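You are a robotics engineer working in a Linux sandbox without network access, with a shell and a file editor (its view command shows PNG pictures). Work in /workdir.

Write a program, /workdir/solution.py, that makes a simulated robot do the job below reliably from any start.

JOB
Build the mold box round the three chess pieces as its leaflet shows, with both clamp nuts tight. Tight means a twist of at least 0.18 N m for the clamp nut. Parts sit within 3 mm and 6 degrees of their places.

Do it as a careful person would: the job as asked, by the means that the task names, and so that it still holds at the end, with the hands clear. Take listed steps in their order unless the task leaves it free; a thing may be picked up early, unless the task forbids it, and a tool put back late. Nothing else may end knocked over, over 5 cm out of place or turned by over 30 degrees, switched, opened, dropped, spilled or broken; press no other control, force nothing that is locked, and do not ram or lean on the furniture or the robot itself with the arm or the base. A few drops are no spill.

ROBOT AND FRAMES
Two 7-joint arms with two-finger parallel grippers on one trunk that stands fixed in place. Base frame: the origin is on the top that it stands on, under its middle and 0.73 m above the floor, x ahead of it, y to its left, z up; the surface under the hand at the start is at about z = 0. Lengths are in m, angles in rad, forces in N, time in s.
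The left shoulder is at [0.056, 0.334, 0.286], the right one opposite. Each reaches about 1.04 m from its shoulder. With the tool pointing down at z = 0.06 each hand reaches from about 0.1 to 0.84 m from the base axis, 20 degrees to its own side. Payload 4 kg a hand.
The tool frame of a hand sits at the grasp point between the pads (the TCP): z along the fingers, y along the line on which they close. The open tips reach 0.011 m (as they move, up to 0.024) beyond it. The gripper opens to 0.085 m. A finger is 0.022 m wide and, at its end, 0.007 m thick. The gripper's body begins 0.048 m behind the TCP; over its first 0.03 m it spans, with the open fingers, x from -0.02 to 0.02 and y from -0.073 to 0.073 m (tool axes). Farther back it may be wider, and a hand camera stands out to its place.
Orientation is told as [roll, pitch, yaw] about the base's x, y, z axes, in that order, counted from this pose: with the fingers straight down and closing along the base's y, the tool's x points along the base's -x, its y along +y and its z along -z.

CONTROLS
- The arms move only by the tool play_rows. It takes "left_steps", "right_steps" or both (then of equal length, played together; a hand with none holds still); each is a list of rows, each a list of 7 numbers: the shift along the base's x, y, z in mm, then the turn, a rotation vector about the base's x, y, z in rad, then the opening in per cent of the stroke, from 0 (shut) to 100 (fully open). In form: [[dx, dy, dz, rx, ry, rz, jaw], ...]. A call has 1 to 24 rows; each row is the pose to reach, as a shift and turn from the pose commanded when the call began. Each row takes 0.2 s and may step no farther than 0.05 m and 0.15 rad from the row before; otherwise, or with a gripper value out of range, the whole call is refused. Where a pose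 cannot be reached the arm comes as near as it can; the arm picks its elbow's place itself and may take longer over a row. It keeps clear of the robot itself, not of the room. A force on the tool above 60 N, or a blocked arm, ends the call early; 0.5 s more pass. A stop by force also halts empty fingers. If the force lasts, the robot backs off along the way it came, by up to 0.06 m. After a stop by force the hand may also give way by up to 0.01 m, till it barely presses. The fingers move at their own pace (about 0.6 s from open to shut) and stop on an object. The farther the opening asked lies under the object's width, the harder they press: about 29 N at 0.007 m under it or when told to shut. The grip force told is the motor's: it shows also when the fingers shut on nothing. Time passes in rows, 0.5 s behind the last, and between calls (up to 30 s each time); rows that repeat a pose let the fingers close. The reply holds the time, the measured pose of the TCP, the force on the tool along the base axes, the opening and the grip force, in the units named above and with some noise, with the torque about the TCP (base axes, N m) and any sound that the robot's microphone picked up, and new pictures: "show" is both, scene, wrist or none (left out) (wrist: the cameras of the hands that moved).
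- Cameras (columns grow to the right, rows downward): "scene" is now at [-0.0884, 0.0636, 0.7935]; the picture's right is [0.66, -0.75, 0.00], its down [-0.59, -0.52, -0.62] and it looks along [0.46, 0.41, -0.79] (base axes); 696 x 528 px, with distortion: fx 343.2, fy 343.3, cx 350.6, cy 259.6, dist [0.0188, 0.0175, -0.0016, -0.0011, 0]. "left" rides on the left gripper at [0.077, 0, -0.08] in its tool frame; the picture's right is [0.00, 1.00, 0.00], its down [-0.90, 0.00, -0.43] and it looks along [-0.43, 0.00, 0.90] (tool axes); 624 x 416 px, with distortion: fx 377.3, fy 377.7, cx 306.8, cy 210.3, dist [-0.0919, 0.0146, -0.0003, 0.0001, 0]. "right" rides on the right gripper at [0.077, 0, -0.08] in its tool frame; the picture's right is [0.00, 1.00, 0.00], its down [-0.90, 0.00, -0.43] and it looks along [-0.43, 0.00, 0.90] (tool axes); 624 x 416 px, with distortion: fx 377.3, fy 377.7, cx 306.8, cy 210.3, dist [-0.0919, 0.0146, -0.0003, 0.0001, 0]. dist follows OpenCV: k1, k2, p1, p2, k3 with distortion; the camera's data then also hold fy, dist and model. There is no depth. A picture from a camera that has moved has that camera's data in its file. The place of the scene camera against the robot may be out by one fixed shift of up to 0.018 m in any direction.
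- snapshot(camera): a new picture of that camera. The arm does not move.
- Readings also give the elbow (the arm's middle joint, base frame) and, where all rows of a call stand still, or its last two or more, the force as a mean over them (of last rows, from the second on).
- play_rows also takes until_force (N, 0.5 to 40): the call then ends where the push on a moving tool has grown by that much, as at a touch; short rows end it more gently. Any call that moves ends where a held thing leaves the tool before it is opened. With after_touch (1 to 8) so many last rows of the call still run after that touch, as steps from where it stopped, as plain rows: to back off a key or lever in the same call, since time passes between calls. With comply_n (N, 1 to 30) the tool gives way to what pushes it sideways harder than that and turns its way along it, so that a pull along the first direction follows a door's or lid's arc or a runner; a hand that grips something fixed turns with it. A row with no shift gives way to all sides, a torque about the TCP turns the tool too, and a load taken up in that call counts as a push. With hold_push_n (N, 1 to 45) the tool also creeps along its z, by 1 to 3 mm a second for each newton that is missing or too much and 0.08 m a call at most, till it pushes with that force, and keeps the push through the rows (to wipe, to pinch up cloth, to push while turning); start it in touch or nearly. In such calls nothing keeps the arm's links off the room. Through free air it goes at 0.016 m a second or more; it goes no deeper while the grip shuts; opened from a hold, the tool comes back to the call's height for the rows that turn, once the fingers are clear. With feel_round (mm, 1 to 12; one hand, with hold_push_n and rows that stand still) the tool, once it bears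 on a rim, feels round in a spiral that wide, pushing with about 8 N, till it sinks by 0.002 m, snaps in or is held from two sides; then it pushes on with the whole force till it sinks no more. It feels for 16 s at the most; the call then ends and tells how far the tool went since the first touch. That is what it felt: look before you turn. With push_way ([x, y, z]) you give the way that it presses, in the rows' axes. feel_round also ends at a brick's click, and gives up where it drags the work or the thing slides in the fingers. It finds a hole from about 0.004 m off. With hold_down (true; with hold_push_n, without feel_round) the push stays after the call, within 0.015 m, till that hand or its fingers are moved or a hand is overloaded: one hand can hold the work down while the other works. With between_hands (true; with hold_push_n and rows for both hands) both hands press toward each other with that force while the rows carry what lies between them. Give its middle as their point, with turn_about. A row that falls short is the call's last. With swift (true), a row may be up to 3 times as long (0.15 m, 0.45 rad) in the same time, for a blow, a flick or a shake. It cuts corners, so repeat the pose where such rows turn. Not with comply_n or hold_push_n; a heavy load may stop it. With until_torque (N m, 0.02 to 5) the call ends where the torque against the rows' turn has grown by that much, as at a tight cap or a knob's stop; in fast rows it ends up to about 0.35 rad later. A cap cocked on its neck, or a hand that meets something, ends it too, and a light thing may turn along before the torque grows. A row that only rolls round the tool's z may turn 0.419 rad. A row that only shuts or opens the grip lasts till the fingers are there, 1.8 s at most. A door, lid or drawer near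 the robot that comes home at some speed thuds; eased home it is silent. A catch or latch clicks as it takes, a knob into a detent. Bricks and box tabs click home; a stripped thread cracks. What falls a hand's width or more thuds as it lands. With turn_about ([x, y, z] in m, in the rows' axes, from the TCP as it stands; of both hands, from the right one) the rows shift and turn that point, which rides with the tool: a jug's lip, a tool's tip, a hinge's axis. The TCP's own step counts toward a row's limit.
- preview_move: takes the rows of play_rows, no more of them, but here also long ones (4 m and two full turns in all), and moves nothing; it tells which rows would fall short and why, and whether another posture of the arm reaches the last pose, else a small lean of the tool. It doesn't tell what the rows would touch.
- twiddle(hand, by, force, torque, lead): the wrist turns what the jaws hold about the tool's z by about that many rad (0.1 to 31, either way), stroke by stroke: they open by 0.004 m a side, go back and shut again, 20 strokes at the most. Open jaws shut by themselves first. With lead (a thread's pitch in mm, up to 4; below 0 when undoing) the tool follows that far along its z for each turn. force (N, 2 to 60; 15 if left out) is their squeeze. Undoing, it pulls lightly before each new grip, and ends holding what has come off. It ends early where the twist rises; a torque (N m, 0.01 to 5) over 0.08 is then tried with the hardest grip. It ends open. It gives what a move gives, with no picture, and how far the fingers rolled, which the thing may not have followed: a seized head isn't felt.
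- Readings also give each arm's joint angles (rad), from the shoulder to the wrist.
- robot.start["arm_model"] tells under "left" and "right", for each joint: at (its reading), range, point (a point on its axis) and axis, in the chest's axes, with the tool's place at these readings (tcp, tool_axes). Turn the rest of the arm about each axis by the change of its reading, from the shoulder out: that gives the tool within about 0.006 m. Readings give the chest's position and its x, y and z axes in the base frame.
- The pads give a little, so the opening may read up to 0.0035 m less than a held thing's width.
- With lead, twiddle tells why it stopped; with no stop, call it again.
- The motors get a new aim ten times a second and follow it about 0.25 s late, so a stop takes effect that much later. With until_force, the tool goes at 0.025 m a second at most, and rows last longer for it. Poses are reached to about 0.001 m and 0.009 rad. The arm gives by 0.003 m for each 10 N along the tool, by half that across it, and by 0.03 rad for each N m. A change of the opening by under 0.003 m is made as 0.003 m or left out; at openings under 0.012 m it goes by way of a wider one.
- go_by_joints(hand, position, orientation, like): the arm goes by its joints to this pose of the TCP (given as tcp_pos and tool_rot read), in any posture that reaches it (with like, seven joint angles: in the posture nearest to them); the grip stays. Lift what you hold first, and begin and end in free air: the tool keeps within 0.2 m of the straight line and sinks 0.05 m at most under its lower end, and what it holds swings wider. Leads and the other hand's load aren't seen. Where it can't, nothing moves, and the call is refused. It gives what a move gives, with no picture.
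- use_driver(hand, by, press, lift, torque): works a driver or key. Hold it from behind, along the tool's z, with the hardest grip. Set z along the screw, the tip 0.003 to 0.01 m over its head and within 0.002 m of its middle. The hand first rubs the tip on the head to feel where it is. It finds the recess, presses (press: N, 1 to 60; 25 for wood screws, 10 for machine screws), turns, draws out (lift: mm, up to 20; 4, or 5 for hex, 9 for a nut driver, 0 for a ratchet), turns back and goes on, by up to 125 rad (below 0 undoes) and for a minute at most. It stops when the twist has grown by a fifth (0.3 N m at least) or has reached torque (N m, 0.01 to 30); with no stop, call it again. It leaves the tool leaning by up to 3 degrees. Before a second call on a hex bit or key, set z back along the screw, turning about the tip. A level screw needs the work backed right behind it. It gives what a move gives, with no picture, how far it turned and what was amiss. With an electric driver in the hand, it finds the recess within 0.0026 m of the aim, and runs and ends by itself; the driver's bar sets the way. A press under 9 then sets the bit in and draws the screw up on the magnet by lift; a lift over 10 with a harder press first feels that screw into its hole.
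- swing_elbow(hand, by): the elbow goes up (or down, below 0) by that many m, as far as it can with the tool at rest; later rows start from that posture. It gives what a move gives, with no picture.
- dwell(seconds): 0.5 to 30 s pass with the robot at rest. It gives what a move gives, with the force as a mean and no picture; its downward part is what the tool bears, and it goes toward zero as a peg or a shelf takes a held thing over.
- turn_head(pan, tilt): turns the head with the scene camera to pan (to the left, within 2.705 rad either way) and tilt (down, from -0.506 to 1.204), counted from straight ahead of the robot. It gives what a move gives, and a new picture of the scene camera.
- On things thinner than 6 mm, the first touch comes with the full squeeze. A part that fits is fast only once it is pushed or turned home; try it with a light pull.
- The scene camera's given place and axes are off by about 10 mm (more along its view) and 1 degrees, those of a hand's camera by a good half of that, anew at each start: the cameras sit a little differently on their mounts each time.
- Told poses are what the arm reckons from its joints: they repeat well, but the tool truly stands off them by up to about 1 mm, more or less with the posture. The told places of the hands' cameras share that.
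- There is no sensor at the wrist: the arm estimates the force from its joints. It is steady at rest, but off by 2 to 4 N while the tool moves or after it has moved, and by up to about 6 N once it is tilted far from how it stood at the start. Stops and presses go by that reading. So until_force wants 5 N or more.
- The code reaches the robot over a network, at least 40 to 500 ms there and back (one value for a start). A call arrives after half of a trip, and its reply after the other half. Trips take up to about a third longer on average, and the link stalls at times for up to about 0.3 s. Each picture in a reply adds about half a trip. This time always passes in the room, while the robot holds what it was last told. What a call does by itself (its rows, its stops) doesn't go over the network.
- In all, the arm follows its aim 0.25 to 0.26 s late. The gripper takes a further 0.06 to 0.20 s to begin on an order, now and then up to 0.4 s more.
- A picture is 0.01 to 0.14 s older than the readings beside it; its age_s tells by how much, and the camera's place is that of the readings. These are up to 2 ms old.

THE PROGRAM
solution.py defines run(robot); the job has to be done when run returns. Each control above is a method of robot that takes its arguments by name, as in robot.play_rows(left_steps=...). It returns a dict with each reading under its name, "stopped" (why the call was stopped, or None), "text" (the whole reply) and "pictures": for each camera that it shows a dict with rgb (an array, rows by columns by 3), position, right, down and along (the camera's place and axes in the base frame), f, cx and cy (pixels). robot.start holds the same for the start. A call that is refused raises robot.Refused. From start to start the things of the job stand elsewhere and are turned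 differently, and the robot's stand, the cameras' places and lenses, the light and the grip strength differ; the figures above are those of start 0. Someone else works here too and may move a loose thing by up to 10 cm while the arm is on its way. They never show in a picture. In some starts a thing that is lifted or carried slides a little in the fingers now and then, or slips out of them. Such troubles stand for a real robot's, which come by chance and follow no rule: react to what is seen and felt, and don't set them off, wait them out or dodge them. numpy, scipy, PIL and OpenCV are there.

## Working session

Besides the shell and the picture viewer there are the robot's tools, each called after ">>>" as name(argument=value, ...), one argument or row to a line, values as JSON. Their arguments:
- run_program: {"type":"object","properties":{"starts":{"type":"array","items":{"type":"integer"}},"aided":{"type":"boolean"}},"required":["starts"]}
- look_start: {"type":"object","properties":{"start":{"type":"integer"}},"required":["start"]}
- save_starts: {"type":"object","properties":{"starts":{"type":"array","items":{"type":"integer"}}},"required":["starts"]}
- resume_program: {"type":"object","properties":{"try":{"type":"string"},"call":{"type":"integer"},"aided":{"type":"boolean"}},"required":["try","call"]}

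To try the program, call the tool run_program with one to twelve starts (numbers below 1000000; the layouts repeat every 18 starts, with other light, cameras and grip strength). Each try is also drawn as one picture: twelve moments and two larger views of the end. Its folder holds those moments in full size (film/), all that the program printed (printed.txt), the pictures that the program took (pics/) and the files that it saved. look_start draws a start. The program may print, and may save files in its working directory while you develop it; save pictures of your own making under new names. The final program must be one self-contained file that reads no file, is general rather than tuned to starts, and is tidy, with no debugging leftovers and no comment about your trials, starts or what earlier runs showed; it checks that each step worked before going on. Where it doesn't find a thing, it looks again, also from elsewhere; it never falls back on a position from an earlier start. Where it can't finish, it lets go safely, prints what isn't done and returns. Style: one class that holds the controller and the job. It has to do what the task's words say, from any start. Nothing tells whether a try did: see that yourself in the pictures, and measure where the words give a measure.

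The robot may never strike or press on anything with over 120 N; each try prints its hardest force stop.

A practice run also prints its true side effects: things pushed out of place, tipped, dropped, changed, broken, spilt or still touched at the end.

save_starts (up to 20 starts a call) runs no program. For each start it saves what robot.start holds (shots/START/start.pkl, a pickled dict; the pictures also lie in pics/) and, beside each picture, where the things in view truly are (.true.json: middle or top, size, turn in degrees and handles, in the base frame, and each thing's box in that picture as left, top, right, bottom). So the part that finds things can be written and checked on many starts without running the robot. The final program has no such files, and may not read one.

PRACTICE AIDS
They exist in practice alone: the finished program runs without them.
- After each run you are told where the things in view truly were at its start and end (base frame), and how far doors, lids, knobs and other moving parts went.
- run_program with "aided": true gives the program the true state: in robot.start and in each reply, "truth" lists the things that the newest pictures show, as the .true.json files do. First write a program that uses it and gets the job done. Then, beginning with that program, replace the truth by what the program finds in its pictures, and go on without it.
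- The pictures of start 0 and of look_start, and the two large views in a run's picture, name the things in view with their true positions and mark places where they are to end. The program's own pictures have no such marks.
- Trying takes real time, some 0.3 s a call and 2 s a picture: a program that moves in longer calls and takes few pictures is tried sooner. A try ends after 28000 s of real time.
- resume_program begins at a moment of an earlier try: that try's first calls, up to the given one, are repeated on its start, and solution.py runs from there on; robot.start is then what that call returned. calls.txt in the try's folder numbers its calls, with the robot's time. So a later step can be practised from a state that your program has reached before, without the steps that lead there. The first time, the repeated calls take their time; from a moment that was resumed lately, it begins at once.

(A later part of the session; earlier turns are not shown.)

```bash
cd /workdir && sed -n 1,560p src/50_class.py
```

```text
# ----------------------------------------------------------------------------
# The job
# ----------------------------------------------------------------------------

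FLIGHT = 0.112          # the least height of the hand and its load on their way, above the studs
HIGH = 0.42             # a height from which the arm may go by its joints, above the leaflets
MOST_LEAN = 1.08        # rad from straight down that the tool may lean
TOUCH = 9               # N that end a careful descent
AWKWARD = 4.5           # the cost of a plan above which a stop on the way is thought of
SAG = 0.02              # m by which a load that has shifted may hang lower
CRANK_OPENING = 0.036   # m between the pads as they swing round a nut
PITCH = 1.0             # mm a turn, of the studs' thread
SNUG, TIGHT, FIRM = 0.12, 0.18, 0.21    # N m: a nut that bears, the least that will do, and the aim
SETBACKS = 16           # how many steps may go wrong before the job is given up
ROUNDS, TIME_LIMIT = 120, 3600          # the most steps and seconds that it may take


class MoldBoxBuilder:
    """The controller and the job. A step that goes wrong raises RuntimeError and is tried anew."""

    def __init__(self, robot):
        self.robot = robot
        self.readings = dict(robot.start)
        chest = pose_of(robot.start["chest position"], np.array(robot.start["chest axes"]).T)
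        self.arms = {hand: arm_of(robot.start["arm_model"][hand], chest) for hand in HANDS}
        self.trunk, self.feet = trunk_cloud(self.arms.values()), trunk_bodies(self.arms.values())
        self.parked = {hand: self.arm_cloud(hand) for hand in HANDS}
        self.jaws = {hand: STROKE for hand in HANDS}
        self.casts = {camera: [] for camera in HANDS + ("scene",)}
        self.mounts = {}
        self.active = None
        self.load = None
        self.table, self.base = thing_of("table", np.eye(4)), thing_of("base", np.eye(4))
        self.seats = leaflet_seats(self.base)
        self.things, self.overview, self.album = [], [], []
        self.area = np.zeros((0, 2))
        self.last_seen = {}
        self.failed = []
        self.upset = False
        self.clamped = self.tight = False

    # ---- Controller ----

    def call(self, control, **arguments):
        try:
            reply = getattr(self.robot, control)(**arguments)
        except self.robot.Refused as refusal:
            raise RuntimeError(f"{control} was refused: {refusal}") from refusal
        self.readings.update(reply)
        return reply

    def tool(self, hand):
        return pose_of(self.readings[hand + "_tcp_pos"], tool_rotation(*self.readings[hand + "_tool_rot"][::-1]))

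    def joints(self, hand):
        return np.array(self.readings[hand + "_joint angles"])

    def width(self, hand):
        return self.readings[hand + "_gripper_width"]

    def row(self, hand, pose, opening):
        step = step_between(self.tool(hand), pose)
        return np.r_[1000 * step[:3], step[3:], 100 * opening / STROKE].tolist()

    def play(self, hand, poses, **options):
        """Plays one row for each pose; tells whether the hand got to the last."""
        for batch in np.array_split(np.array(poses), (len(poses) + 23) // 24):
            rows = [self.row(hand, pose, self.jaws[hand]) for pose in batch]
            stopped = self.call("play_rows", **{hand + "_steps": rows}, **options)["stopped"]
            if stopped or (np.abs(step_between(self.tool(hand), batch[-1])) > [0.005] * 3 + [0.04] * 3).any():
                return False
        return True

    def follow_path(self, hand, path, stride=0.03):
        return self.play(hand, paced(path, stride, True) + path[-1:])

    def move(self, hand, goal, stride=0.03):
        return self.follow_path(hand, line(self.tool(hand), goal), stride)

    def descend(self, hand, goal, stride=0.005):
        """Goes straight to a pose, or to where the hand or its load first bears on something."""
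        return self.play(hand, paced(line(self.tool(hand), goal), stride, False), until_force=TOUCH)

    def at_height(self, hand, z):
        return shifted(self.tool(hand), UP * (z - self.tool(hand)[2, 3]))

    def set_jaws(self, hand, opening):
        self.jaws[hand] = min(opening, STROKE)
        self.play(hand, [self.tool(hand)] * 2)

    def hand_boxes(self, hand):
        return gripper_boxes(self.load.width if self.load else self.jaws[hand])

    def flight(self):
        return max([FLIGHT] + [height_of(KINDS[part.kind], part.pose)[1] + 0.012 for part in self.things if part.astray])

    def headroom(self, hand, pose):
        """How far the hand and its load are above the height of flight."""
        low = lowest(pose, self.hand_boxes(hand))
        if self.load:
            low = min(low, height_of(KINDS[self.load.kind], pose @ self.load.grip)[0])
        return low - self.flight()

    def rise(self, hand):
        """Takes the hand straight up to the height of flight."""
        short = -self.headroom(hand, self.tool(hand))
        if short > 0.002:
            self.move(hand, shifted(self.tool(hand), UP * short), 0.015)

    def arm_cloud(self, hand):
        tool, elbow = self.tool(hand), self.readings[hand + "_elbow"]
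        wrist = carry(tool, (0, 0, -0.31))
        return np.vstack([rod(self.arms[hand].shoulder, elbow, 0.07), rod(elbow, wrist, 0.06),
                          rod(wrist, carry(tool, (0, 0, -0.08)), 0.11)])

    def cloud(self, hand=None, without=(), above=-1.0):
        """Points on all that a hand could run into while the other one is parked."""
        points = np.vstack([carry(thing.pose, KINDS[thing.kind].cloud) for thing in all_but(self.things, without)]
                           + [self.trunk] + [self.parked[other] for other in HANDS if hand not in (None, other)])
        return points[points[:, 2] > above]

    def forearm_clear(self, hand, joints):
        elbow, wrist = chain(self.arms[hand], joints)[0][[3, 5]]
        return min(elbow[2], wrist[2]) > 0.34 or all(
            distance_to_line(carry(leaflet.pose, KINDS["leaflet"].cloud), elbow, wrist) > 0.062
            for leaflet in self.known("leaflet"))

    def passable(self, hand, path, cloud):
        """Whether the joints can follow a path without turning the arm over, and with all of it in the clear."""
        arm, joints, boxes = self.arms[hand], self.joints(hand), self.hand_boxes(hand)
        least, most_roll = min(slack(arm, joints) - 0.01, 0.05), max(abs(joints[2]) + 0.2, 1.9)
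        for pose in path:
            joints = follow(arm, joints, pose, 6)
            if slack(arm, joints) < least or abs(joints[2]) > most_roll or not self.forearm_clear(hand, joints):
                return False
        poses = path[::2] + path[-1:]
        gaps = [box_gap(pose, boxes, cloud) for pose in poses]
        if self.load:
            gaps = np.minimum(gaps, [box_gap(pose @ self.load.grip, KINDS[self.load.kind].box, cloud) for pose in poses])
        return min(gaps) >= min(0.012, gaps[0] - 0.002, gaps[-1] - 0.002)

    def porch(self, hand, pose, cloud):
        """A pose beside a cramped one, turned alike, where the hand has more room."""
        options = [pose] + [shifted(pose, (*step, 0)) for step in circle(0.08, sides=12)]
        cramped = box_gap(pose, self.hand_boxes(hand), cloud) < 0.03
        return min(options, key=lambda option: self.strain(hand, option, STROKE, cloud)[0]) if cramped else pose

    def find_route(self, hand, goal):
        start, cloud = self.tool(hand), self.cloud(hand, above=FLIGHT - 0.01)
        floor = max(pose[2, 3] - self.headroom(hand, pose) for pose in (start, goal))
        ends = [(start, goal), (self.porch(hand, start, cloud), self.porch(hand, goal, cloud))]
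        for height, extra_turn, (first, last), pivot in product(
                (floor, floor + 0.07, floor + 0.19), (0, 2 * np.pi, -2 * np.pi), ends, (None, self.arms[hand].shoulder)):
            path = line(start, first)[:-1] + route(first, last, height, extra_turn, pivot) + line(last, goal)[1:]
            if self.passable(hand, path, cloud):
                return path
        return None

    def bearing(self, hand, pose):
        """The direction from a shoulder to the wrist, kept off the mast between the arms."""
        bearing = np.arctan2(*(carry(pose, (0, 0, -0.31)) - self.arms[hand].shoulder)[1::-1])
        return max(bearing, -1.2) if hand == "left" else min(bearing, 1.2)

    def resting_pose(self, hand, bearing, radius, yaw):
        return pose_of(self.arms[hand].shoulder * [1, 1, 0] + [radius * np.cos(bearing), radius * np.sin(bearing), HIGH],
                       tool_rotation(yaw))

    def swing(self, hand, bearing, radius):
        """Goes by the joints to an easy posture high up; tells whether the robot found a way."""
        pose = self.resting_pose(hand, bearing, radius, bearing + np.pi)
        try:
            self.call("go_by_joints", hand=hand, position=pose[:3, 3].tolist(), orientation=tool_angles(pose).tolist(),
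                      like=upright_posture(self.arms[hand], pose).tolist())
        except RuntimeError:
            return False
        return True

    def unwind(self, hand, bearing, radius=0.4):
        """Goes high up and from there to an easy posture at a bearing, in short stages if need be."""
        pose = self.tool(hand)
        first = self.bearing(hand, pose)
        if pose[2, 3] < HIGH - 0.02:
            high = self.resting_pose(hand, first, 0.4, tool_angles(pose)[2])
            self.follow_path(hand, self.find_route(hand, high) or route(pose, high, HIGH, 0))
        if self.tool(hand)[2, 3] > HIGH - 0.03 and not self.swing(hand, bearing, radius):
            for stage in np.linspace(first, bearing, int(abs(bearing - first) / 1.2) + 2)[:-1]:
                self.swing(hand, stage, 0.28)
            self.swing(hand, bearing, radius)

    def travel(self, hand, goal):
        """Takes a hand through free air to a pose, with the other hand parked."""
        if self.active not in (None, hand):
            self.park(self.active)
        self.active = hand
        self.rise(hand)
        for _ in range(3):
            self.check_load(hand)
            path = self.find_route(hand, goal)
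            arrived = path is not None and self.follow_path(hand, path, 0.03 if self.load else 0.045)
            self.check_load(hand)
            if arrived:
                if abs(self.joints(hand)[2]) > 0.5:
                    self.call("swing_elbow", hand=hand, by=0.3)
                return
            if path and self.readings["stopped"]:
                met = np.argmin([np.abs(step_between(self.tool(hand), pose)).sum() for pose in path])
                self.follow_path(hand, [self.tool(hand)] + path[met::-1])
                raise RuntimeError(f"the {hand} arm met something on its way")
            self.unwind(hand, self.bearing(hand, goal))
        raise RuntimeError(f"the {hand} hand found no way")

    def park(self, hand):
        self.rise(hand)
        self.unwind(hand, 1.6 if hand == "left" else -1.6, 0.27)
        self.parked[hand], self.active = self.arm_cloud(hand), None

    def strain(self, hand, pose, opening, cloud, least=0.001):
        """How awkward a pose is for the joints and how cramped (infinite where it can't be had), and its posture."""
        joints = upright_posture(self.arms[hand], pose)
        margin = slack(self.arms[hand], joints)
        gap = box_gap(pose, gripper_boxes(opening), cloud) if margin > 0.08 and self.forearm_clear(hand, joints) else 0
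        return 0.08 / margin + 0.004 / gap if gap > least else np.inf, joints

    def effort(self, hand, joints):
        """How far a hand has to go and to turn for a posture."""
        return 0.06 * np.abs(joints - self.joints(hand)).max() + (0.3 if self.active not in (None, hand) else 0)

    # ---- Looking ----

    def look(self, camera, picture=None):
        picture = picture or self.robot.snapshot(camera=camera)["pictures"][camera]
        self.casts[camera].append(colour_cast(picture["rgb"]))
        view = view_of(picture, np.median(self.casts[camera], axis=0))
        view.camera, view.pose = camera, view.told @ self.mounts.get(camera, np.eye(4))
        if camera in HANDS:
            view.fingers, view.yaw = [(finger_mesh(self.width(camera)), self.tool(camera))], tool_angles(self.tool(camera))[2]
        return view

    def look_round(self):
        """Pictures of the whole table from the head."""
        return [self.look("scene", self.call("turn_head", pan=pan, tilt=1.0)["pictures"]["scene"])
                for pan in (0.75, 0.0, -0.75)]

    def bodies(self, *without):
        if self.load:
            self.load.pose = self.tool(self.active) @ self.load.grip
        return [body_of(thing) for thing in all_but(self.things + [self.load], without) if thing] + self.feet

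    def vantages(self, hand, target, distance, unlike, aslant):
        """Poses from which a hand's camera sees a point, best first, from other sides than some earlier views."""
        cloud, found = self.cloud(hand, above=FLIGHT - 0.01), []
        for slant in sorted((0.0, 0.3, -0.3, 0.6, -0.6, 0.9, -0.9), key=lambda slant: abs(slant - aslant)):
            for yaw in np.arange(0.15, 2 * np.pi, np.pi / 8):
                pose = aimed_tool(target, distance * (1 + 0.4 * slant ** 2), yaw, slant)
                pose = shifted(pose, (carry(pose, CAMERA_AT) - target) * max(0, -self.headroom(hand, pose))
                               / (carry(pose, CAMERA_AT) - target)[2])
                cost, joints = self.strain(hand, pose, STROKE, cloud, 0.02)
                camera = carry(pose, CAMERA_AT)
                if cost < np.inf and distance_to_line(cloud, 0.6 * target + 0.4 * camera, camera) > 0.025:
                    cost += sum(np.exp(3 * np.cos(yaw - view.yaw) - 3) for view in unlike)
                    found.append((cost + abs(slant - aslant) + self.effort(hand, joints), pose))
            if len(found) >= 10:
                break
        return sorted(found, key=lambda option: option[0])

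    def look_at(self, target, distance, hands=None, unlike=(), aslant=0.0):
        """A picture of a point from the hand that is best placed for it, or None."""
        options = [(cost, hand, pose) for hand in hands or ([self.active] if self.load else self.mounts)
                   for cost, pose in self.vantages(hand, target, distance, unlike, aslant)[:2]]
        loaded = self.load
        for _, hand, pose in sorted(options, key=lambda option: option[0])[:2]:
            try:
                self.travel(hand, pose)
                return self.look(hand)
            except RuntimeError as trouble:
                if loaded and not self.load:
                    raise
                print(trouble)
        return None

    def looks_at(self, target, distance, count, aslant=0.0, earlier=()):
        """Some earlier pictures of a point, and so many more from other sides."""
        views = list(earlier)
        for _ in range(count):
            view = self.look_at(target, distance, unlike=views, aslant=aslant)
< truncated lines 288-292 >
...me; under a held frame, with all its parts."""
        things = self.riders(holder) or [holder]
        if holder is self.base:
            things = [holder] + [part for part in self.riders(holder)
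                                 if self.holds("frame") or part.kind in ("post", "frame")]
        return fit([view], mesh_on(holder.pose, things), pose, doubt, self.bodies(*things), reaches)

    def find_base(self, view):
        """The base's pose as one picture shows it, from afar or with a camera yet to be calibrated."""
        pose = search([view], KINDS["base"], [body_of(leaflet) for leaflet in self.known("leaflet")])[0]
        if np.cos(yaw_of(pose) - yaw_of(self.base.pose)) < 0:
            pose = pose @ flat_pose(0, 0, 0, np.pi)
        results = []
        for yaw in (0,) if any(seat.part for seat in self.seats) else (0, np.pi):
            rough = self.fit_holder(self.base, view, pose @ flat_pose(0, 0, 0, yaw), doubt_of(12, 12, 1, 4), (16, 12, 6))
            results.append(self.fit_holder(self.base, view, rough.pose, doubt_of(5, 5, 2, 2), (6, 3, 2.5)))
        return min(results, key=lambda result: result.miss)

    def calibrate(self):
        """Finds how each hand's camera sits on its mount, from looks at the base from all round."""
        sightings, self.album = [], []
        for hand in HANDS:
            views = []
            for along in (0.05, -0.05, 0.03, -0.03, 0.0, 0.0):
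                view = self.look_at(carry(self.base.pose, (along, 0, 0)), 0.27 + 0.01 * len(views), [hand], views)
                if view is None:
                    break
                views.append(view)
                result = self.find_base(view)
                if result.support > 0.7:
                    self.album.append(view)
                    sightings.append((hand, view.told, inverse(view.pose) @ result.pose))
                    self.base.pose = levelled(result.pose, 0)
                if sum(sighting[0] == hand for sighting in sightings) == 4:
                    break
        if len(sightings) < 3:
            raise RuntimeError("the mold base was not seen well enough")
        self.base.pose, mounts, error = solve_mounts(sightings, self.base.pose)
        if error > 0.002:
            raise RuntimeError("the looks at the mold base don't agree")
        self.mounts = mounts
        for view in self.album:
            view.pose = view.told @ mounts[view.camera]

    def get_bearings(self):
        """Finds the leaflets and the base from the head, then calibrates the hand cameras."""
        for hand in HANDS:
            self.move(hand, self.at_height(hand, HIGH))
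            self.park(hand)
        self.things, self.overview = [], self.look_round()
        for _ in range(4):
            pose, score = search(self.overview, KINDS["leaflet"], self.bodies())
            if score < 0.6:
                break
            result = fit(self.overview, KINDS["leaflet"].mesh, pose, doubt_of(25, 0.5, 0.3, 10), self.bodies(), (16, 10, 6, 3))
            self.things.append(thing_of("leaflet", result.pose))
        self.base.pose, score = search(self.overview, KINDS["base"], self.bodies())
        if score < 0.25:
            raise RuntimeError("the mold base is not in sight")
        self.things.append(self.base)
        self.call("turn_head", pan=float(np.arctan2(*self.base.pose[1::-1, 3])), tilt=1.0)
        self.calibrate()

    def survey(self):
        """Looks over the table round the base till all the kit is found."""
        for name in ("frame", "rack"):
            self.locate(name, self.overview + self.album)
        for view in self.album:
            self.notice(view)
        for target in self.lookouts(self.base.pose[:3, 3])[1:]:
            if not any(self.missing(seat.kind) for seat in self.seats):
                break
            view = self.look_at(target, 0.42)
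            if view:
                self.album.append(view)
                for name in ("frame", "rack"):
                    self.locate(name, [view])
                self.notice(view)
        for leaflet in self.known("leaflet"):
            results = [fit(self.album, KINDS["leaflet"].mesh, leaflet.pose @ flat_pose(*shift), doubt_of(15, 0.5, 0.3, 3),
                           self.bodies(leaflet), (16, 8, 4, 2.5)) for shift in ((0, 0), *circle(0.015, sides=4))]
            best = max(results, key=lambda result: result.support)
            if best.support > 0.35:
                leaflet.pose = best.pose
        standing = [thing for thing in self.things if thing.kind in ("base", "rack", "frame", "post") or (
            thing.kind in PARTS[IVORY] and sum(agreement(view, *body_of(thing))[0] > 0.6 for view in self.album) > 1)]
        self.area = np.vstack([carry(thing.pose, KINDS[thing.kind].mesh.points)[:, :2] for thing in standing])

    def near_kit(self, point):
        return -0.05 < point[0] < 0.8 and np.linalg.norm(point[:2] - self.base.pose[:2, 3]) < KIT_RADIUS

    def lookouts(self, centre):
        """Points of the table round the base to look at, nearest to a centre first."""
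        points = [centre * [1, 1, 0] + [0.2 * i, 0.24 * j, 0] for i, j in product(range(-4, 5), repeat=2)]
        points = [point for point in points if self.near_kit(point)]
        return sorted(points, key=lambda point: np.linalg.norm(point - centre) + (point[0] < 0.02))

    def locate(self, name, views):
        """Finds the rack or the frame, if it is still missing, roughly in some pictures; then measures it."""
        near = self.base.pose[:3, 3]
        pose, score = (None, 0) if self.known(name) else search(views, KINDS[name], self.bodies(), near)
        views = self.looks_at(pose[:3, 3], 0.33, 2) if score > 0.3 else []
        pose, score = search(views, KINDS[name], self.bodies(), near) if views else (None, 0)
        if score > 0.4:
            self.things += (fit_rack if name == "rack" else fit_frame)(views, pose, self.bodies())
        if not self.known("rest"):
            self.things += [thing_of("rest", levelled(frame.pose, 0)) for frame in self.known("frame")]
        self.album += views

    # ---- Keeping track of things ----

    def known(self, kind):
        return [thing for thing in self.things if thing.kind == kind]

    def holds(self, kind):
        return self.load is not None and self.load.kind == kind

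    def loose(self, kind):
        return all_but(self.known(kind), [seat.part for seat in self.seats])

    def riders(self, holder):
        """The parts that sit in the base or in the rack."""
        if holder is self.base:
            return [seat.part for seat in self.seats if seat.part]
        return [wall for name in PARTS[ORANGE] for wall in self.loose(name) if not wall.astray]

    def spare(self, kind):
        return len(self.known(kind)) - sum(seat.kind == kind for seat in self.seats)

    def missing(self, kind):
        return self.spare(kind) < 0

    def forget(self, part):
        self.things, self.last_seen[part.kind] = all_but(self.things, [part]), middle_of(part)

    def review(self, view, colour):
        """Brings the small loose parts of a colour up to date with a picture."""
        names = SMALL_PARTS[colour]
        for part in [part for name in names for part in self.loose(name) if not part.astray]:
            distance = np.linalg.norm(middle_of(part) - view.pose[:3, 3])
            score, seen = agreement(view, *body_of(part), self.bodies(part))
            farther = distance > 1.1 * part.seen_from
            if seen < 0.7 or (score > 0.8 and farther) or distance > 0.6:
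                continue
            pixel = project(view, carry(part.pose, KINDS[part.kind].cloud.mean(0)))
            found = recognise(view, pixel, [part.kind] if farther else names, part.pose[2, 3], self.bodies(part))
            if found:
                adopt(part, view, *found)
            elif score < 0.5 or (distance < 0.3 and not part.sure):
                self.forget(part)

    def notice(self, view):
        """Reviews the small loose parts in a picture, and takes note of new ones that stand on the table."""
        for colour, names in SMALL_PARTS.items():
            self.review(view, colour)
            for pixel in blobs(view, colour, self.bodies()):
                found = recognise(view, pixel, names, 0.0, self.bodies())
                if found and self.near_kit(found[1][:3, 3]) and all(
                        box_gap(thing.pose, KINDS[thing.kind].box, carry(found[1], [(0, 0, 0.003)])) > 0.006
                        for thing in self.things if thing.kind not in ("leaflet", "frame", "rest")):
                    self.things.append(thing_of(None, np.eye(4)))
                    adopt(self.things[-1], view, *found)

    def seek(self, name):
        """Looks for a part, near where it was last seen, then farther off and from other sides."""
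        colour = next(colour for colour, names in PARTS.items() if name in names)
        centre, views = self.last_seen.get(name, self.base.pose[:3, 3]), []
        for part in [part for other in SMALL_PARTS.get(colour, ()) for part in self.loose(other)]:
            if name in self.last_seen and not part.sure and np.linalg.norm(middle_of(part) - centre) < 0.15:
                self.forget(part)
        for part in [part for other in SMALL_PARTS.get(colour, ()) if self.spare(other) > 0 for part in self.loose(other)]:
            for view in self.looks_at(middle_of(part), 0.22, 1, 0.3):
                self.notice(view)
            if not self.missing(name):
                return
        for distance in (0.38, 0.3):
            tried = []
            for target in [centre * [1, 1, 0]] + self.lookouts(centre):
                view = self.look_at(target, distance, unlike=views[-2:])
                if view is None:
                    continue
                views.append(view)
                if colour in SMALL_PARTS:
                    self.review(view, colour)
                else:
                    self.locate("frame" if name == "frame" else "rack", [view])
                for spot in sorted((on_level(view, pixel, 0.02) for pixel in blobs(view, colour, self.bodies())),
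                                   key=lambda spot: np.linalg.norm(spot - centre)):
                    names = [other for other in PARTS[colour] if self.missing(other)]
                    new = self.near_kit(spot) and all(np.linalg.norm(spot - other) > 0.03 for other in tried)
                    if names and new and len(tried) < 8:
                        tried.append(spot)
                        ends = [on_level(view, project(view, spot), z) for z in (0, 0.08)]
                        self.examine(names, np.linspace(*ends, 64))
                if not any(self.missing(other) for other in PARTS[colour]):
                    return
            if not self.missing(name):
                return
        raise RuntimeError(f"no {name} was found")

    def examine(self, names, spots, part=None):
        """Looks from three sides at what lies near a row of spots, or at a known part, and takes note of it."""
        target = spots[np.abs(spots[:, 2] - 0.02).argmin()]
        distance = 0.2 + 1.2 * max(0, KINDS[names[-1]].half.max() - 0.04)
        colour = next(colour for colour in PARTS if names[0] in PARTS[colour])
        views, guesses = self.looks_at(target, distance, 1, 0.6), []
        if not part and views and shows_nothing(views[0], spots, colour, self.bodies()):
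            return
        views = self.looks_at(target, distance, 2, 0.6, views)
        if part:
            self.forget(part)
            guesses = [part.pose]
        elif colour == ORANGE:
            guesses = [pose_at(slot) for slot in self.stops(names[0], np.eye(3), [])]
        found = len(views) > 1 and make_out(views, names, spots, self.bodies(), guesses)
        if found and all(np.linalg.norm(middle_of(other) - middle_of(thing_of(*found))) > 0.005
                         for name in names for other in self.known(name)):
            self.settle(*found)

    def settle(self, name, pose):
        """Takes note of a part: it is in a free seat, or in the rack, or stands upright, or else it is astray."""
        kind, part = KINDS[name], thing_of(name, pose)
        upright = min((pose @ way for way in kind.turns), key=tilt_of)
        seats = [seat for seat in self.seats if seat.kind == name and seat.part is None
                 and apart(upright, pose_at(seat)) < 0.004
                 and abs(upright[2, 3] - seat.pose[2, 3]) < 0.003 + seat.stop * seat.threaded]
        slots = [slot for rack in self.known("rack") if "wall" in name for slot in rack_places(rack, name, np.eye(3))
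                 if np.abs((inverse(pose_at(slot)) @ upright)[1:3, 3]).max() < 0.003 and apart(upright, pose_at(slot)) < 0.04]
        if tilt_of(upright) < 0.1 and seats:
            seats[0].part, part.pose = part, pose_at(seats[0])
        elif tilt_of(upright) < 0.1 and slots:
            part.pose = pose_at(slots[0]) @ flat_pose((inverse(pose_at(slots[0])) @ upright)[0, 3], 0)
        elif name == "frame":
            part.pose = upright
        elif tilt_of(upright) < 0.1 and "wall" not in name:
            part.pose = grounded(kind, levelled(upright))
        else:
            part.astray = part.sure = True
            if len(kind.spins) == ROUND:
                part.pose = pose @ flat_pose(0, 0, 0, np.arctan2(pose[2, 1], pose[2, 0]))
        self.things.append(part)

    def track(self, holder, view, guess=None):
        """Brings the pose of the base or the rack, and of the parts in it, up to date; tells whether it was seen."""
        start = holder.pose if guess is None else guess
        firm = 0.33 if holder is not self.base else 0.25 if self.holds("frame") else 0.45
        for doubt, count in ((doubt_of(1, 0.4, 0.1, 0.15), 40), (doubt_of(3, 0.4, 0.1, 1.5), 120)):
            result = self.fit_holder(holder, view, start, doubt)
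            if result.support > 0.55 and result.firmness > firm and result.count >= count:
                pose = levelled(result.pose, 0)
                for part in self.riders(holder):
                    part.pose = pose @ inverse(holder.pose) @ part.pose
                holder.pose = pose
                return True
        return False

    def watch_base(self, views):
        """Adds a picture of the whole base to some views; the base is searched for if it has been moved."""
        for distance in (0.3, 0.36, 0.42):
            view = self.look_at(self.base.pose[:3, 3], distance, unlike=views)
            if view is not None:
                views.append(view)
                if self.track(self.base, view) or self.track(self.base, view, levelled(self.find_base(view).pose, 0)):
                    return view
        raise RuntimeError("the mold base was not found")

    def sits(self, seat, view):
        """Whether a picture shows a seat's part in place, or None where too little of it is in sight."""
        part, others = seat.part, self.bodies(seat.part)
```

```bash
cd /workdir && sed -n 560,1061p src/50_class.py
```

```text
        part, others = seat.part, self.bodies(seat.part)
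        if "wall" in seat.kind:
            return shows_wall(view, part, others)
        result = fit([view], KINDS[seat.kind].face, part.pose, doubt_of(1.5, 0.5, 0.5, 1.5), others, (6, 3, 2.5))
        if result.count < 40:
            return None
        return bool(result.support > 0.45 and apart(result.pose, part.pose) < 0.0025)

    def inspect(self):
        """Looks at the parts on the base; a seat whose part is plainly not in it is free again."""
        seats, views = [seat for seat in self.seats if seat.part], []
        verdicts = [[] for _ in seats]
        for _ in range(3):
            view = self.watch_base(views)
            for seat, said in zip(seats, verdicts):
                said.append(True in said or self.sits(seat, view))
            if all(True in said or False not in said for said in verdicts):
                return
        for seat, said in zip(seats, verdicts):
            if True not in said and said.count(False) >= 2:
                print(f"a {seat.kind} is not in its seat")
                self.forget(seat.part)
                seat.part, self.clamped, self.tight = None, False, False

    # ---- Planning ----

    def hover_over(self, kind, pose, grasp, width):
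        """The tool's pose over a grasp, high enough for the part to clear everything."""
        low = min(lowest(pose @ grasp, gripper_boxes(width)), height_of(kind, pose)[0])
        return shifted(pose @ grasp, UP * (self.flight() - low))

    def handling(self, hand, kind, pose, grasp, width, room, cloud):
        """The strain of holding a part at a pose in this grasp and of the way up from there, and the posture."""
        opening = min(width + room, STROKE)
        cost, joints = self.strain(hand, pose @ grasp, opening, cloud)
        if cost < np.inf:
            cost = max(cost, self.strain(hand, self.hover_over(kind, pose, grasp, width), opening, cloud)[0])
        return cost, joints

    def mistrust(self, hand, pose):
        """How like a grasp is to those that went wrong."""
        return sum(np.exp(4 * np.trace(pose[:3, :3].T @ other[:3, :3]) - 12) for used, other in self.failed
                   if used == hand and apart(pose, other) < 0.02)

    def plan(self, parts, places, gone=(), enough=0.0, memo=None, cramped=False):
        """The easiest way to take one of the parts to one of the places, or None; a cost under `enough` will do."""
        if not places:
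            return None
        kind, grasps = KINDS[parts[0].kind], grasps_of(parts[0].kind, cramped)
        ways = [(place, place.pose @ way) for place in places for way in kind.turns[:1 if cramped else None]]
        ends = [shifted(place.holder.pose @ way, UP * place.stop) for place, way in ways]
        leans = np.array([leans_of(grasps, end, 0, 0.01 if place.threaded else MOST_LEAN, 0.7 if cramped else 0.1)
                          for end, (place, _) in zip(ends, ways)])
        picks, clouds, memo, best = [], {}, {} if memo is None else memo, SimpleNamespace(cost=np.inf)

        def arrival(hand, n, k, w):
            key = hand, n, ((ends[w] @ grasps.poses[k]).round(3) + 0.0).tobytes()
            if key not in memo:
                memo[key] = self.handling(hand, kind, ends[w], grasps.poses[k], grasps.widths[k], kind.room,
                                          clouds[hand, n])
            return memo[key]

        for (n, part), hand in product(enumerate(parts), self.mounts):
            floor = height_of(kind, part.pose)[0] if part.astray else 0
            clouds[hand, n] = self.cloud(hand, [part, *gone])
            for twist in [0] if part.astray else kind.twists:
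                costs = leans_of(grasps, part.pose, floor, MOST_LEAN, 0.7) + grasps.poor + 4 * abs(twist)
                bounds, twist = costs + leans.min(0) + 0.4, flat_pose(0, 0, 0, twist)
                picks += [(bounds[k], costs[k], hand, n, twist, k) for k in np.flatnonzero(bounds < np.inf)]
        for bound, cost, hand, n, twist, k in sorted(picks, key=lambda pick: pick[0]):
            if best.cost <= max(bound, enough):
                break
            part, grasp, width = parts[n], grasps.poses[k], grasps.widths[k]
            if enough and all(arrival(hand, n, k, w)[0] == np.inf for w in np.flatnonzero(leans[:, k] < np.inf)):
                continue
            strain, joints = self.handling(hand, kind, part.pose @ twist, grasp, width, grasps.room, clouds[hand, n])
            if strain == np.inf:
                continue
            cost += strain + self.effort(hand, joints) + self.mistrust(hand, part.pose @ twist @ grasp)
            for w in np.argsort(leans[:, k]):
                if cost + leans[w, k] + 0.2 >= best.cost:
                    break
                strain, posture = arrival(hand, n, k, w)
                total = cost + leans[w, k] + strain + (0.04 * np.abs(posture - joints).max() if strain < np.inf else 0)
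                if total < best.cost:
                    best = SimpleNamespace(cost=total, hand=hand, part=part, grasp=twist @ grasp, twist=twist,
                                           width=width, opening=min(width + grasps.room, STROKE), cramped=cramped,
                                           place=ways[w][0], way=ways[w][1])
        return best if best.cost < np.inf else None

    def plan_for(self, parts, seats):
        """A plan to take a part to a seat, or else to a stop from where it can be brought nearer to one."""
        name, goals = parts[0].kind, list(seats)
        plan = self.plan(parts, seats) if "wall" in name or not parts[0].astray else None
        gone, memo = parts if len(parts) == 1 else [], {}
        for stance in KINDS[name].stances if plan is None or plan.cost > AWKWARD else ():
            stops = [stop for stop in self.stops(name, stance, gone)
                     if self.plan([thing_of(name, pose_at(stop), stop.astray)], goals, gone, 9, memo)]
            detour = self.plan(parts, stops)
            if detour:
                return detour if plan is None or detour.cost < plan.cost - 2 else plan
            goals += stops
        return plan or self.plan_to_free(parts[0])

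    def plan_to_free(self, part):
        """A plan to lift a part out of a cramped spot as it lies, or else to take a neighbour out of its way."""
        def gap(other):
            return box_gap(other.pose, KINDS[other.kind].box, carry(part.pose, KINDS[part.kind].cloud), 0.07)

        near = [other for names in SMALL_PARTS.values() for name in names for other in self.loose(name) if gap(other) < 0.07]
        for thing in [part] + sorted(all_but(near, [part]), key=gap):
            plan = self.plan([thing], self.table_places(thing.kind, thing.pose[:3, :3], [thing], 12), cramped=True)
            if plan:
                return plan
        return None

    def stops(self, name, stance, gone):
        """Free places where a part can be put down in a stance: a wall on edge in the rack, all else on the table."""
        if "wall" not in name or abs(stance[2, 1]) > 0.5:
            return self.table_places(name, stance, gone, 1 if stance[2, 2] > 0.9 and len(KINDS[name].turns) == ROUND else 6)
        racks = self.known("rack")
        cloud = self.cloud(None, gone + racks)
        return [place for rack in racks for place in rack_places(rack, name, stance)
                if box_gap(pose_at(place), KINDS[name].box, cloud) > 0.008]

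    def table_places(self, name, stance, gone, bearings):
        """Free places on the table for a part in a stance, at so many bearings each."""
        kind, cloud = KINDS[name], self.cloud(None, gone)
        poses = [resting(kind, turn((0, 0, 2 * np.pi * k / bearings)) @ stance, (*spot, 0))
                 for spot in self.free_spots(cloud) for k in range(bearings)]
        return [place_of(name, self.table, pose, astray=stance[2, 2] < 0.999 or "wall" in name)
                for pose in poses if box_gap(pose, kind.box, cloud) > 0.008]

    def free_spots(self, cloud):
        """A few points of the table among the kit's things that have room round them and are easy to reach."""
        grid = np.dstack(np.meshgrid(*map(np.arange, self.area.min(0), self.area.max(0), (0.015, 0.015)))).reshape(-1, 2)
        grid = grid[Delaunay(self.area).find_simplex(grid) >= 0]
        room = KDTree(cloud[cloud[:, 2] < 0.15, :2]).query(grid)[0]
        reach = np.abs([np.linalg.norm(grid - arm.shoulder[:2], axis=1) - 0.45 for arm in self.arms.values()])
        costs, spots = np.where(room > 0.03, reach.min(0) + 0.3 * reach.max(0) - 5 * room.clip(0, 0.08), np.inf), []
        while len(spots) < 6 and costs.min() < np.inf:
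            spots.append(grid[costs.argmin()])
            costs[np.linalg.norm(grid - spots[-1], axis=1) < 0.07] = np.inf
        return spots

    # ---- Handling ----

    def measure(self, part, view):
        """Brings a part's pose up to date from close by; tells whether it is sure."""
        if part.astray:
            part.sure = shows_part(view, part, self.bodies(part))
        elif part.kind == "frame":
            result = fit([view], *body_of(part), doubt_of(4, 2, 3, 3), self.bodies(part), axes=part.pose)
            part.sure = result.support > 0.6
            if part.sure:
                part.pose = grounded(KINDS["frame"], result.pose)
        elif "wall" in part.kind:
            part.sure = self.track(self.known("rack")[0], view)
        self.notice(view)
        part.doubts += not part.sure
        if part.doubts >= 3:
            self.forget(part)
        return part.sure and any(thing is part for thing in self.things)

    def approach(self, seats):
        """Hovers over a part for one of the seats; returns the plan once a close look bears it out, else None."""
        name = seats[0].kind
        parts = [part for part in self.loose(name) if part.astray][:1] or self.loose(name)
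        plan = self.plan_for(parts, seats)
        if plan is None:
            for part in parts:
                self.forget(part)
            raise RuntimeError(f"there is no way to take the {name}")
        name, kind = plan.part.kind, KINDS[plan.part.kind]
        for _ in range(4):
            part, hand = plan.part, plan.hand
            self.jaws[hand] = plan.opening
            self.failed.append((hand, part.pose @ plan.grasp))
            self.travel(hand, self.hover_over(kind, part.pose, plan.grasp, plan.width))
            if not self.measure(part, self.look(hand)) or part.kind != name:
                return None
            self.failed.pop()
            places = seats if any(plan.place is seat for seat in seats) else [plan.place]
            plan = self.plan([part], places, cramped=plan.cramped)
            if plan is None:
                return None
            step = step_between(self.tool(hand), self.hover_over(kind, part.pose, plan.grasp, plan.width))
            if plan.hand == hand and np.linalg.norm(step[:3]) < 0.02 and np.linalg.norm(step[3:]) < 0.3:
                return plan
        return None

    def check_load(self, hand):
        if self.load and self.width(hand) < self.load.width - 0.0042:
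            name, self.load = self.load.kind, None
            self.last_seen[name] = self.tool(hand)[:3, 3] * [1, 1, 0]
            raise RuntimeError(f"the {name} slipped out of the fingers")

    def reach_round(self, hand, part, grasp):
        """Lets the open fingers down round a part."""
        goal = part.pose @ grasp
        self.descend(hand, goal)
        if np.linalg.norm(self.tool(hand)[:3, 3] - goal[:3, 3]) > 0.0035:
            raise RuntimeError(f"the fingers did not get round the {part.kind}")

    def grip(self, plan):
        """Comes down between the pads' planes, looks once more and shuts the fingers on a part."""
        hand, part, kind = plan.hand, plan.part, KINDS[plan.part.kind]
        goal = part.pose @ plan.grasp
        way = UP - goal[2, 1] * goal[:3, 1]
        clear = height_of(kind, part.pose)[1] + 0.012 - lowest(goal, gripper_boxes(plan.width))
        self.jaws[hand] = plan.opening
        self.move(hand, self.hover_over(kind, part.pose, plan.grasp, plan.width))
        self.descend(hand, shifted(goal, way * clear / way[2]), 0.01)
        if not shows_part(self.look(hand), part, self.bodies(part)):
            raise RuntimeError(f"the {part.kind} is not where it was")
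        self.reach_round(hand, part, plan.grasp)
        self.set_jaws(hand, 0)
        if not -0.0042 < self.width(hand) - plan.width < 0.002:
            raise RuntimeError(f"the fingers did not close on the {part.kind}")

    def pick(self, plan):
        """Takes a part up. One that can't be taken is forgotten, so that it is looked for anew."""
        hand, part = plan.hand, plan.part
        self.failed.append((hand, part.pose @ plan.grasp))
        try:
            self.grip(plan)
        finally:
            self.forget(part)
        self.failed.pop()
        part.pose = part.pose @ plan.twist
        holder, depth = self.table, 0.0
        if "wall" in part.kind and not part.astray:
            holder, depth = self.known("rack")[0], (RACK_TOP - RACK_FLOOR) / 1000
        part.home = place_of(part.kind, holder, inverse(holder.pose) @ part.pose, depth, astray=part.astray)
        part.grip = part.taken = inverse(self.tool(hand)) @ part.pose
        self.load, part.width = part, plan.width
        self.rise(hand)
        self.check_load(hand)

    def feel_grip(self, hand, view):
        """Brings the load's pose in the fingers up to date; it is taken to have slid only where that is plain."""
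        part, tool = self.load, self.tool(hand)
        face, others, pads = face_of(part), self.bodies(part), tool @ pose_of((0, 0, 0.018))
        result = fit([view], face, tool @ part.taken, np.array([1.5, 0.8, 0.4, 2, 3, 2]) / 1000, others, axes=tool)
        if part.width > 0.01 and result.miss > 0.3:
            slid = min((fit([view], face, pads @ nudge([0, 0, slide, 0, swing, 0]) @ inverse(pads) @ tool @ part.taken,
                            np.array([2, 0.8, 3, 4, 80, 4]) / 1000, others, (10, 5, 2.5), pads)
                        for slide, swing in product((0.002, 0.007, 0.012), (0, -0.14, 0.14))), key=lambda fitted: fitted.miss)
            if slid.count >= 60 and slid.support > 0.5 and slid.miss < result.miss - 0.11:
                result = slid
                part.grip = part.taken = inverse(tool) @ slid.pose
        if result.count >= 60 and result.support < 0.35:
            self.give_up_grip(hand)
        if result.support > 0.5 and result.firmness > 0.4:
            part.grip = inverse(tool) @ result.pose
        return result

    def give_up_grip(self, hand):
        """Ends a step whose load can't be made out in the fingers; it is to be laid on a free spot of the table."""
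        part, kind, cloud = self.load, KINDS[self.load.kind], self.cloud(hand)
        part.grip, part.astray = inverse(self.tool(hand)) @ shifted(part.pose, -SAG * UP), True
        part.home = min(self.table_places(part.kind, part.pose[:3, :3], [], 12), default=part.home, key=lambda place: (
            self.handling(hand, kind, place.pose, inverse(part.grip), part.width, kind.room, cloud)[0]
            - 30 * box_gap(place.pose, kind.box, cloud, 0.08)))
        part.home.pose = shifted(part.home.pose, -SAG * UP)
        raise RuntimeError(f"the {part.kind} has shifted in the fingers")

    def insert(self, hand, place, way):
        """Lets the load down into a seat or a slot, from right above it."""
        part, holder, high, unslid = self.load, place.holder, self.tool(hand)[2, 3], self.load.grip

        def goal(height, aside=0.0):
            across = pose_at(place)[:3, 1] * aside
            return shifted(holder.pose @ way, UP * height + across) @ inverse(part.grip)

        def seated():
            self.check_load(hand)
            short, run = self.tool(hand)[2, 3] - goal(place.stop)[2, 3], place.depth - place.stop
            return short < min(run / 2, max(0.005, run / 4))

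        for aside in (0, 0, 0) if holder is self.base else (0, 0.0015, -0.0015, 0.003, -0.003):
            for height in (place.depth + 0.012, place.depth + 0.004):
                view = self.look(hand)
                if not self.track(holder, view) and holder is self.base and height > place.depth + 0.01:
                    self.watch_base([])
                    self.travel(hand, shifted(goal(0), UP * (high - goal(0)[2, 3])))
                    view = self.look(hand)
                    self.track(holder, view)
                self.feel_grip(hand, view)
                self.descend(hand, goal(height, aside), 0.01)
                self.check_load(hand)
            slide = max(0, (self.tool(hand) @ (unslid - part.grip))[2, 3])
            self.descend(hand, goal(place.stop - 0.0015 - slide, aside), 0.003)
            if not seated() and holder is self.base:
                self.play(hand, [self.tool(hand)] * 2, hold_push_n=TOUCH, feel_round=3, push_way=[0, 0, -1])
                self.descend(hand, self.at_height(hand, goal(place.stop - 0.0015)[2, 3]), 0.003)
            if seated():
                return
            self.move(hand, self.at_height(hand, high), 0.012)
            self.check_load(hand)
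        raise RuntimeError(f"the {part.kind} did not go into its place")

    def lower(self, hand, goal):
        """Lets the load down to a pose of the tool, or till it bears on something."""
        if self.descend(hand, shifted(goal, UP * 0.02), 0.01):
            self.descend(hand, shifted(goal, UP * -0.0015), 0.003)
        self.check_load(hand)

    def release(self, hand, pose):
        part, self.load = self.load, None
        part.pose, part.sure, part.seen_from, part.doubts = pose, False, np.inf, 0
        self.things.append(part)
        self.set_jaws(hand, part.width + KINDS[part.kind].room * 0.7)

    def deliver(self, hand, place, way):
        """Carries the load to a place and lets go of it there. One that was astray is to be looked over."""
        part, pose = self.load, place.holder.pose @ way
        self.travel(hand, self.hover_over(KINDS[part.kind], pose, inverse(part.grip), part.width))
        if place.depth:
            self.insert(hand, place, way)
        else:
            self.lower(hand, pose @ inverse(part.grip))
        if place.threaded:
            self.roll(hand, 0.5 * np.sign(self.joints(hand)[6] or 1), hold_push_n=6)
        self.release(hand, pose_at(place))
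        if place.holder is self.base:
            place.part = part
        part.astray = place.astray or (part.astray and place.holder is not self.base)

    def press_home(self, hand, seat):
        """Follows a wall that was let go in its grooves with the tips of the shut fingers, down to its full depth."""
        self.rise(hand)
        self.set_jaws(hand, 0)
        goal = shifted(self.tool(hand), UP * (WALL_TOP / 1000 - 0.001 - lowest(self.tool(hand), gripper_boxes(0))))
        self.descend(hand, goal, 0.01)
        if self.tool(hand)[2, 3] > goal[2, 3] + 0.003:
            seat.part.astray, seat.part = True, None
            raise RuntimeError(f"the {seat.kind} did not go all the way down")

    def let_go(self):
        """Frees the working hand. A part that is still in it goes back, or at least down where the hand is."""
        hand = self.active
        try:
            if self.load:
                self.deliver(hand, self.load.home, self.load.home.pose)
        except RuntimeError as trouble:
            print(trouble)
        if self.load:
            part = self.load
            self.lower(hand, shifted(self.tool(hand), -UP * (self.headroom(hand, self.tool(hand)) + self.flight())))
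            self.release(hand, self.tool(hand) @ part.grip)
            part.astray = True
        if hand:
            if self.jaws[hand] == 0:
                self.set_jaws(hand, self.width(hand) + 0.014)
            self.rise(hand)

    # ---- The clamp nuts ----

    def roll(self, hand, angle, **options):
        tool, count = self.tool(hand), int(abs(angle) / 0.3) + 1
        self.play(hand, [tool @ flat_pose(0, 0, 0, angle * (k + 1) / count) for k in range(count)], **options)

    def twiddle(self, hand, turns, torque):
        """Turns the nut between the fingers by so many turns, or till it takes a torque; tells whether it did."""
        left, way = 2 * np.pi * abs(turns), np.sign(turns)
        for _ in range(int(abs(turns)) + 2):
            reply = self.call("twiddle", hand=hand, by=float(way * min(left, 12.5)), force=25,
                              torque=torque, lead=float(way * PITCH))
            self.jaws[hand], left = self.width(hand), left - abs(reply["fingers rolled"])
            if reply["stopped"] and "twist" not in reply["stopped"]:
                raise RuntimeError(f"the nut could not be turned: {reply['stopped']}")
            if reply["stopped"] or left < 0.3:
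                break
        return bool(reply["stopped"])

    def take_nut(self, seat):
        """Brings open fingers round a nut on its stud; returns the hand."""
        kind = KINDS["nut"]
        plan = self.plan([seat.part], [seat])
        if not plan:
            raise RuntimeError("there is no way to the nut")
        self.jaws[plan.hand] = plan.width + 0.012
        for _ in range(3):
            self.travel(plan.hand, self.hover_over(kind, seat.part.pose, plan.grasp, plan.width))
            if self.track(self.base, self.look(plan.hand)):
                self.move(plan.hand, shifted(seat.part.pose @ plan.grasp, UP * 0.022))
                self.reach_round(plan.hand, seat.part, plan.grasp)
                return plan.hand
            self.watch_base([])
        raise RuntimeError("the mold box could not be made out over the nut")

    def screw_down(self, seat):
        """Turns a nut till it bears on the frame; returns the hand, whose open fingers are still round it."""
        hand = self.take_nut(seat)
        if not self.twiddle(hand, 9, SNUG):
            raise RuntimeError("the nut does not come down on the frame")
        return hand

    def crank(self, hand):
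        """One firm stroke on a nut. Pads that shut while the wrist is already rolling slip less on it."""
        self.set_jaws(hand, CRANK_OPENING)
        self.roll(hand, -0.5)
        start = self.tool(hand)
        rows = [self.row(hand, start @ flat_pose(0, 0, 0, angle), opening)
                for angle, opening in ((0.25, CRANK_OPENING), (0.5, 0), (0.75, 0), (1.0, 0))]
        self.call("play_rows", **{hand + "_steps": rows})
        self.set_jaws(hand, CRANK_OPENING)
        self.roll(hand, -0.5)

    def tighten(self, seat):
        """Tightens a nut; tells whether it was felt to take the twist that counts as tight."""
        hand = self.screw_down(seat)
        tight = self.twiddle(hand, 0.08, FIRM)
        for _ in range(4):
            if not tight:
                for _ in range(3):
                    self.crank(hand)
                tight = self.twiddle(hand, 0.04, TIGHT)
        self.rise(hand)
        return tight

    def clamp(self):
        """Tightens the nuts in turn; a single one would lever the frame up over the nearer wall."""
        first, second = self.seats[-2:]
        hand = self.screw_down(second)
        self.twiddle(hand, -0.4, SNUG)
        self.rise(hand)
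        self.tight = all([self.tighten(seat) for seat in (first, second, first)][1:])
        self.clamped = True

    # ---- The steps ----

    def fill(self, seats):
        """Brings a part to one of the seats, which are all of one kind, or one stop nearer to them."""
        plan = self.approach(seats)
        if plan is None:
            return
        hand, place = plan.hand, plan.place
        self.pick(plan)
        self.deliver(hand, place, plan.way)
        if place.threaded:
            self.twiddle(hand, 5, SNUG)
        elif place.stop:
            self.press_home(hand, place)
        self.rise(hand)
        if place.part:
            view = self.look(hand)
            if not (self.track(self.base, view) and self.sits(place, view)) or any(
                    self.sits(seat, view) is False for seat in all_but(self.seats, [place]) if seat.part):
                self.inspect()

    def advance(self):
        """Does the next thing that the job needs; tells whether there was one."""
        free = [seat for seat in self.seats if seat.part is None]
        unsure = [part for part in self.things if part.astray and not part.sure]
        if not self.mounts:
            self.get_bearings()
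        elif not len(self.area):
            self.survey()
        elif self.upset:
            self.let_go()
            self.inspect()
        elif unsure:
            self.examine([unsure[0].kind], np.tile(middle_of(unsure[0]), (64, 1)), unsure[0])
        elif free and self.missing(free[0].kind):
            self.seek(free[0].kind)
        elif free:
            self.fill([seat for seat in free if seat.kind == free[0].kind])
        elif not self.clamped:
            self.clamp()
            self.inspect()
        else:
            return False
        self.upset = False
        return True

    def run(self):
        troubles = []
        for _ in range(ROUNDS):
            try:
                if self.readings["t"] > TIME_LIMIT or not self.advance():
                    break
            except (RuntimeError, ValueError, cv2.error) as trouble:
                print(trouble)
                troubles.append(str(trouble))
                self.upset = True
                if len(troubles) >= SETBACKS or troubles[-4:] == 4 * troubles[-1:]:
                    break
        try:
            self.let_go()
            if self.active:
                self.park(self.active)
        except RuntimeError as trouble:
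            print(trouble)
        undone = [f"a {seat.kind} is not in place" for seat in self.seats if seat.part is None]
        undone += [] if self.tight else ["the clamp nuts were not felt to be tight"]
        print("Not done: " + "; ".join(undone) if undone else "The mold box is built and clamped.")


def run(robot):
    MoldBoxBuilder(robot).run()
```

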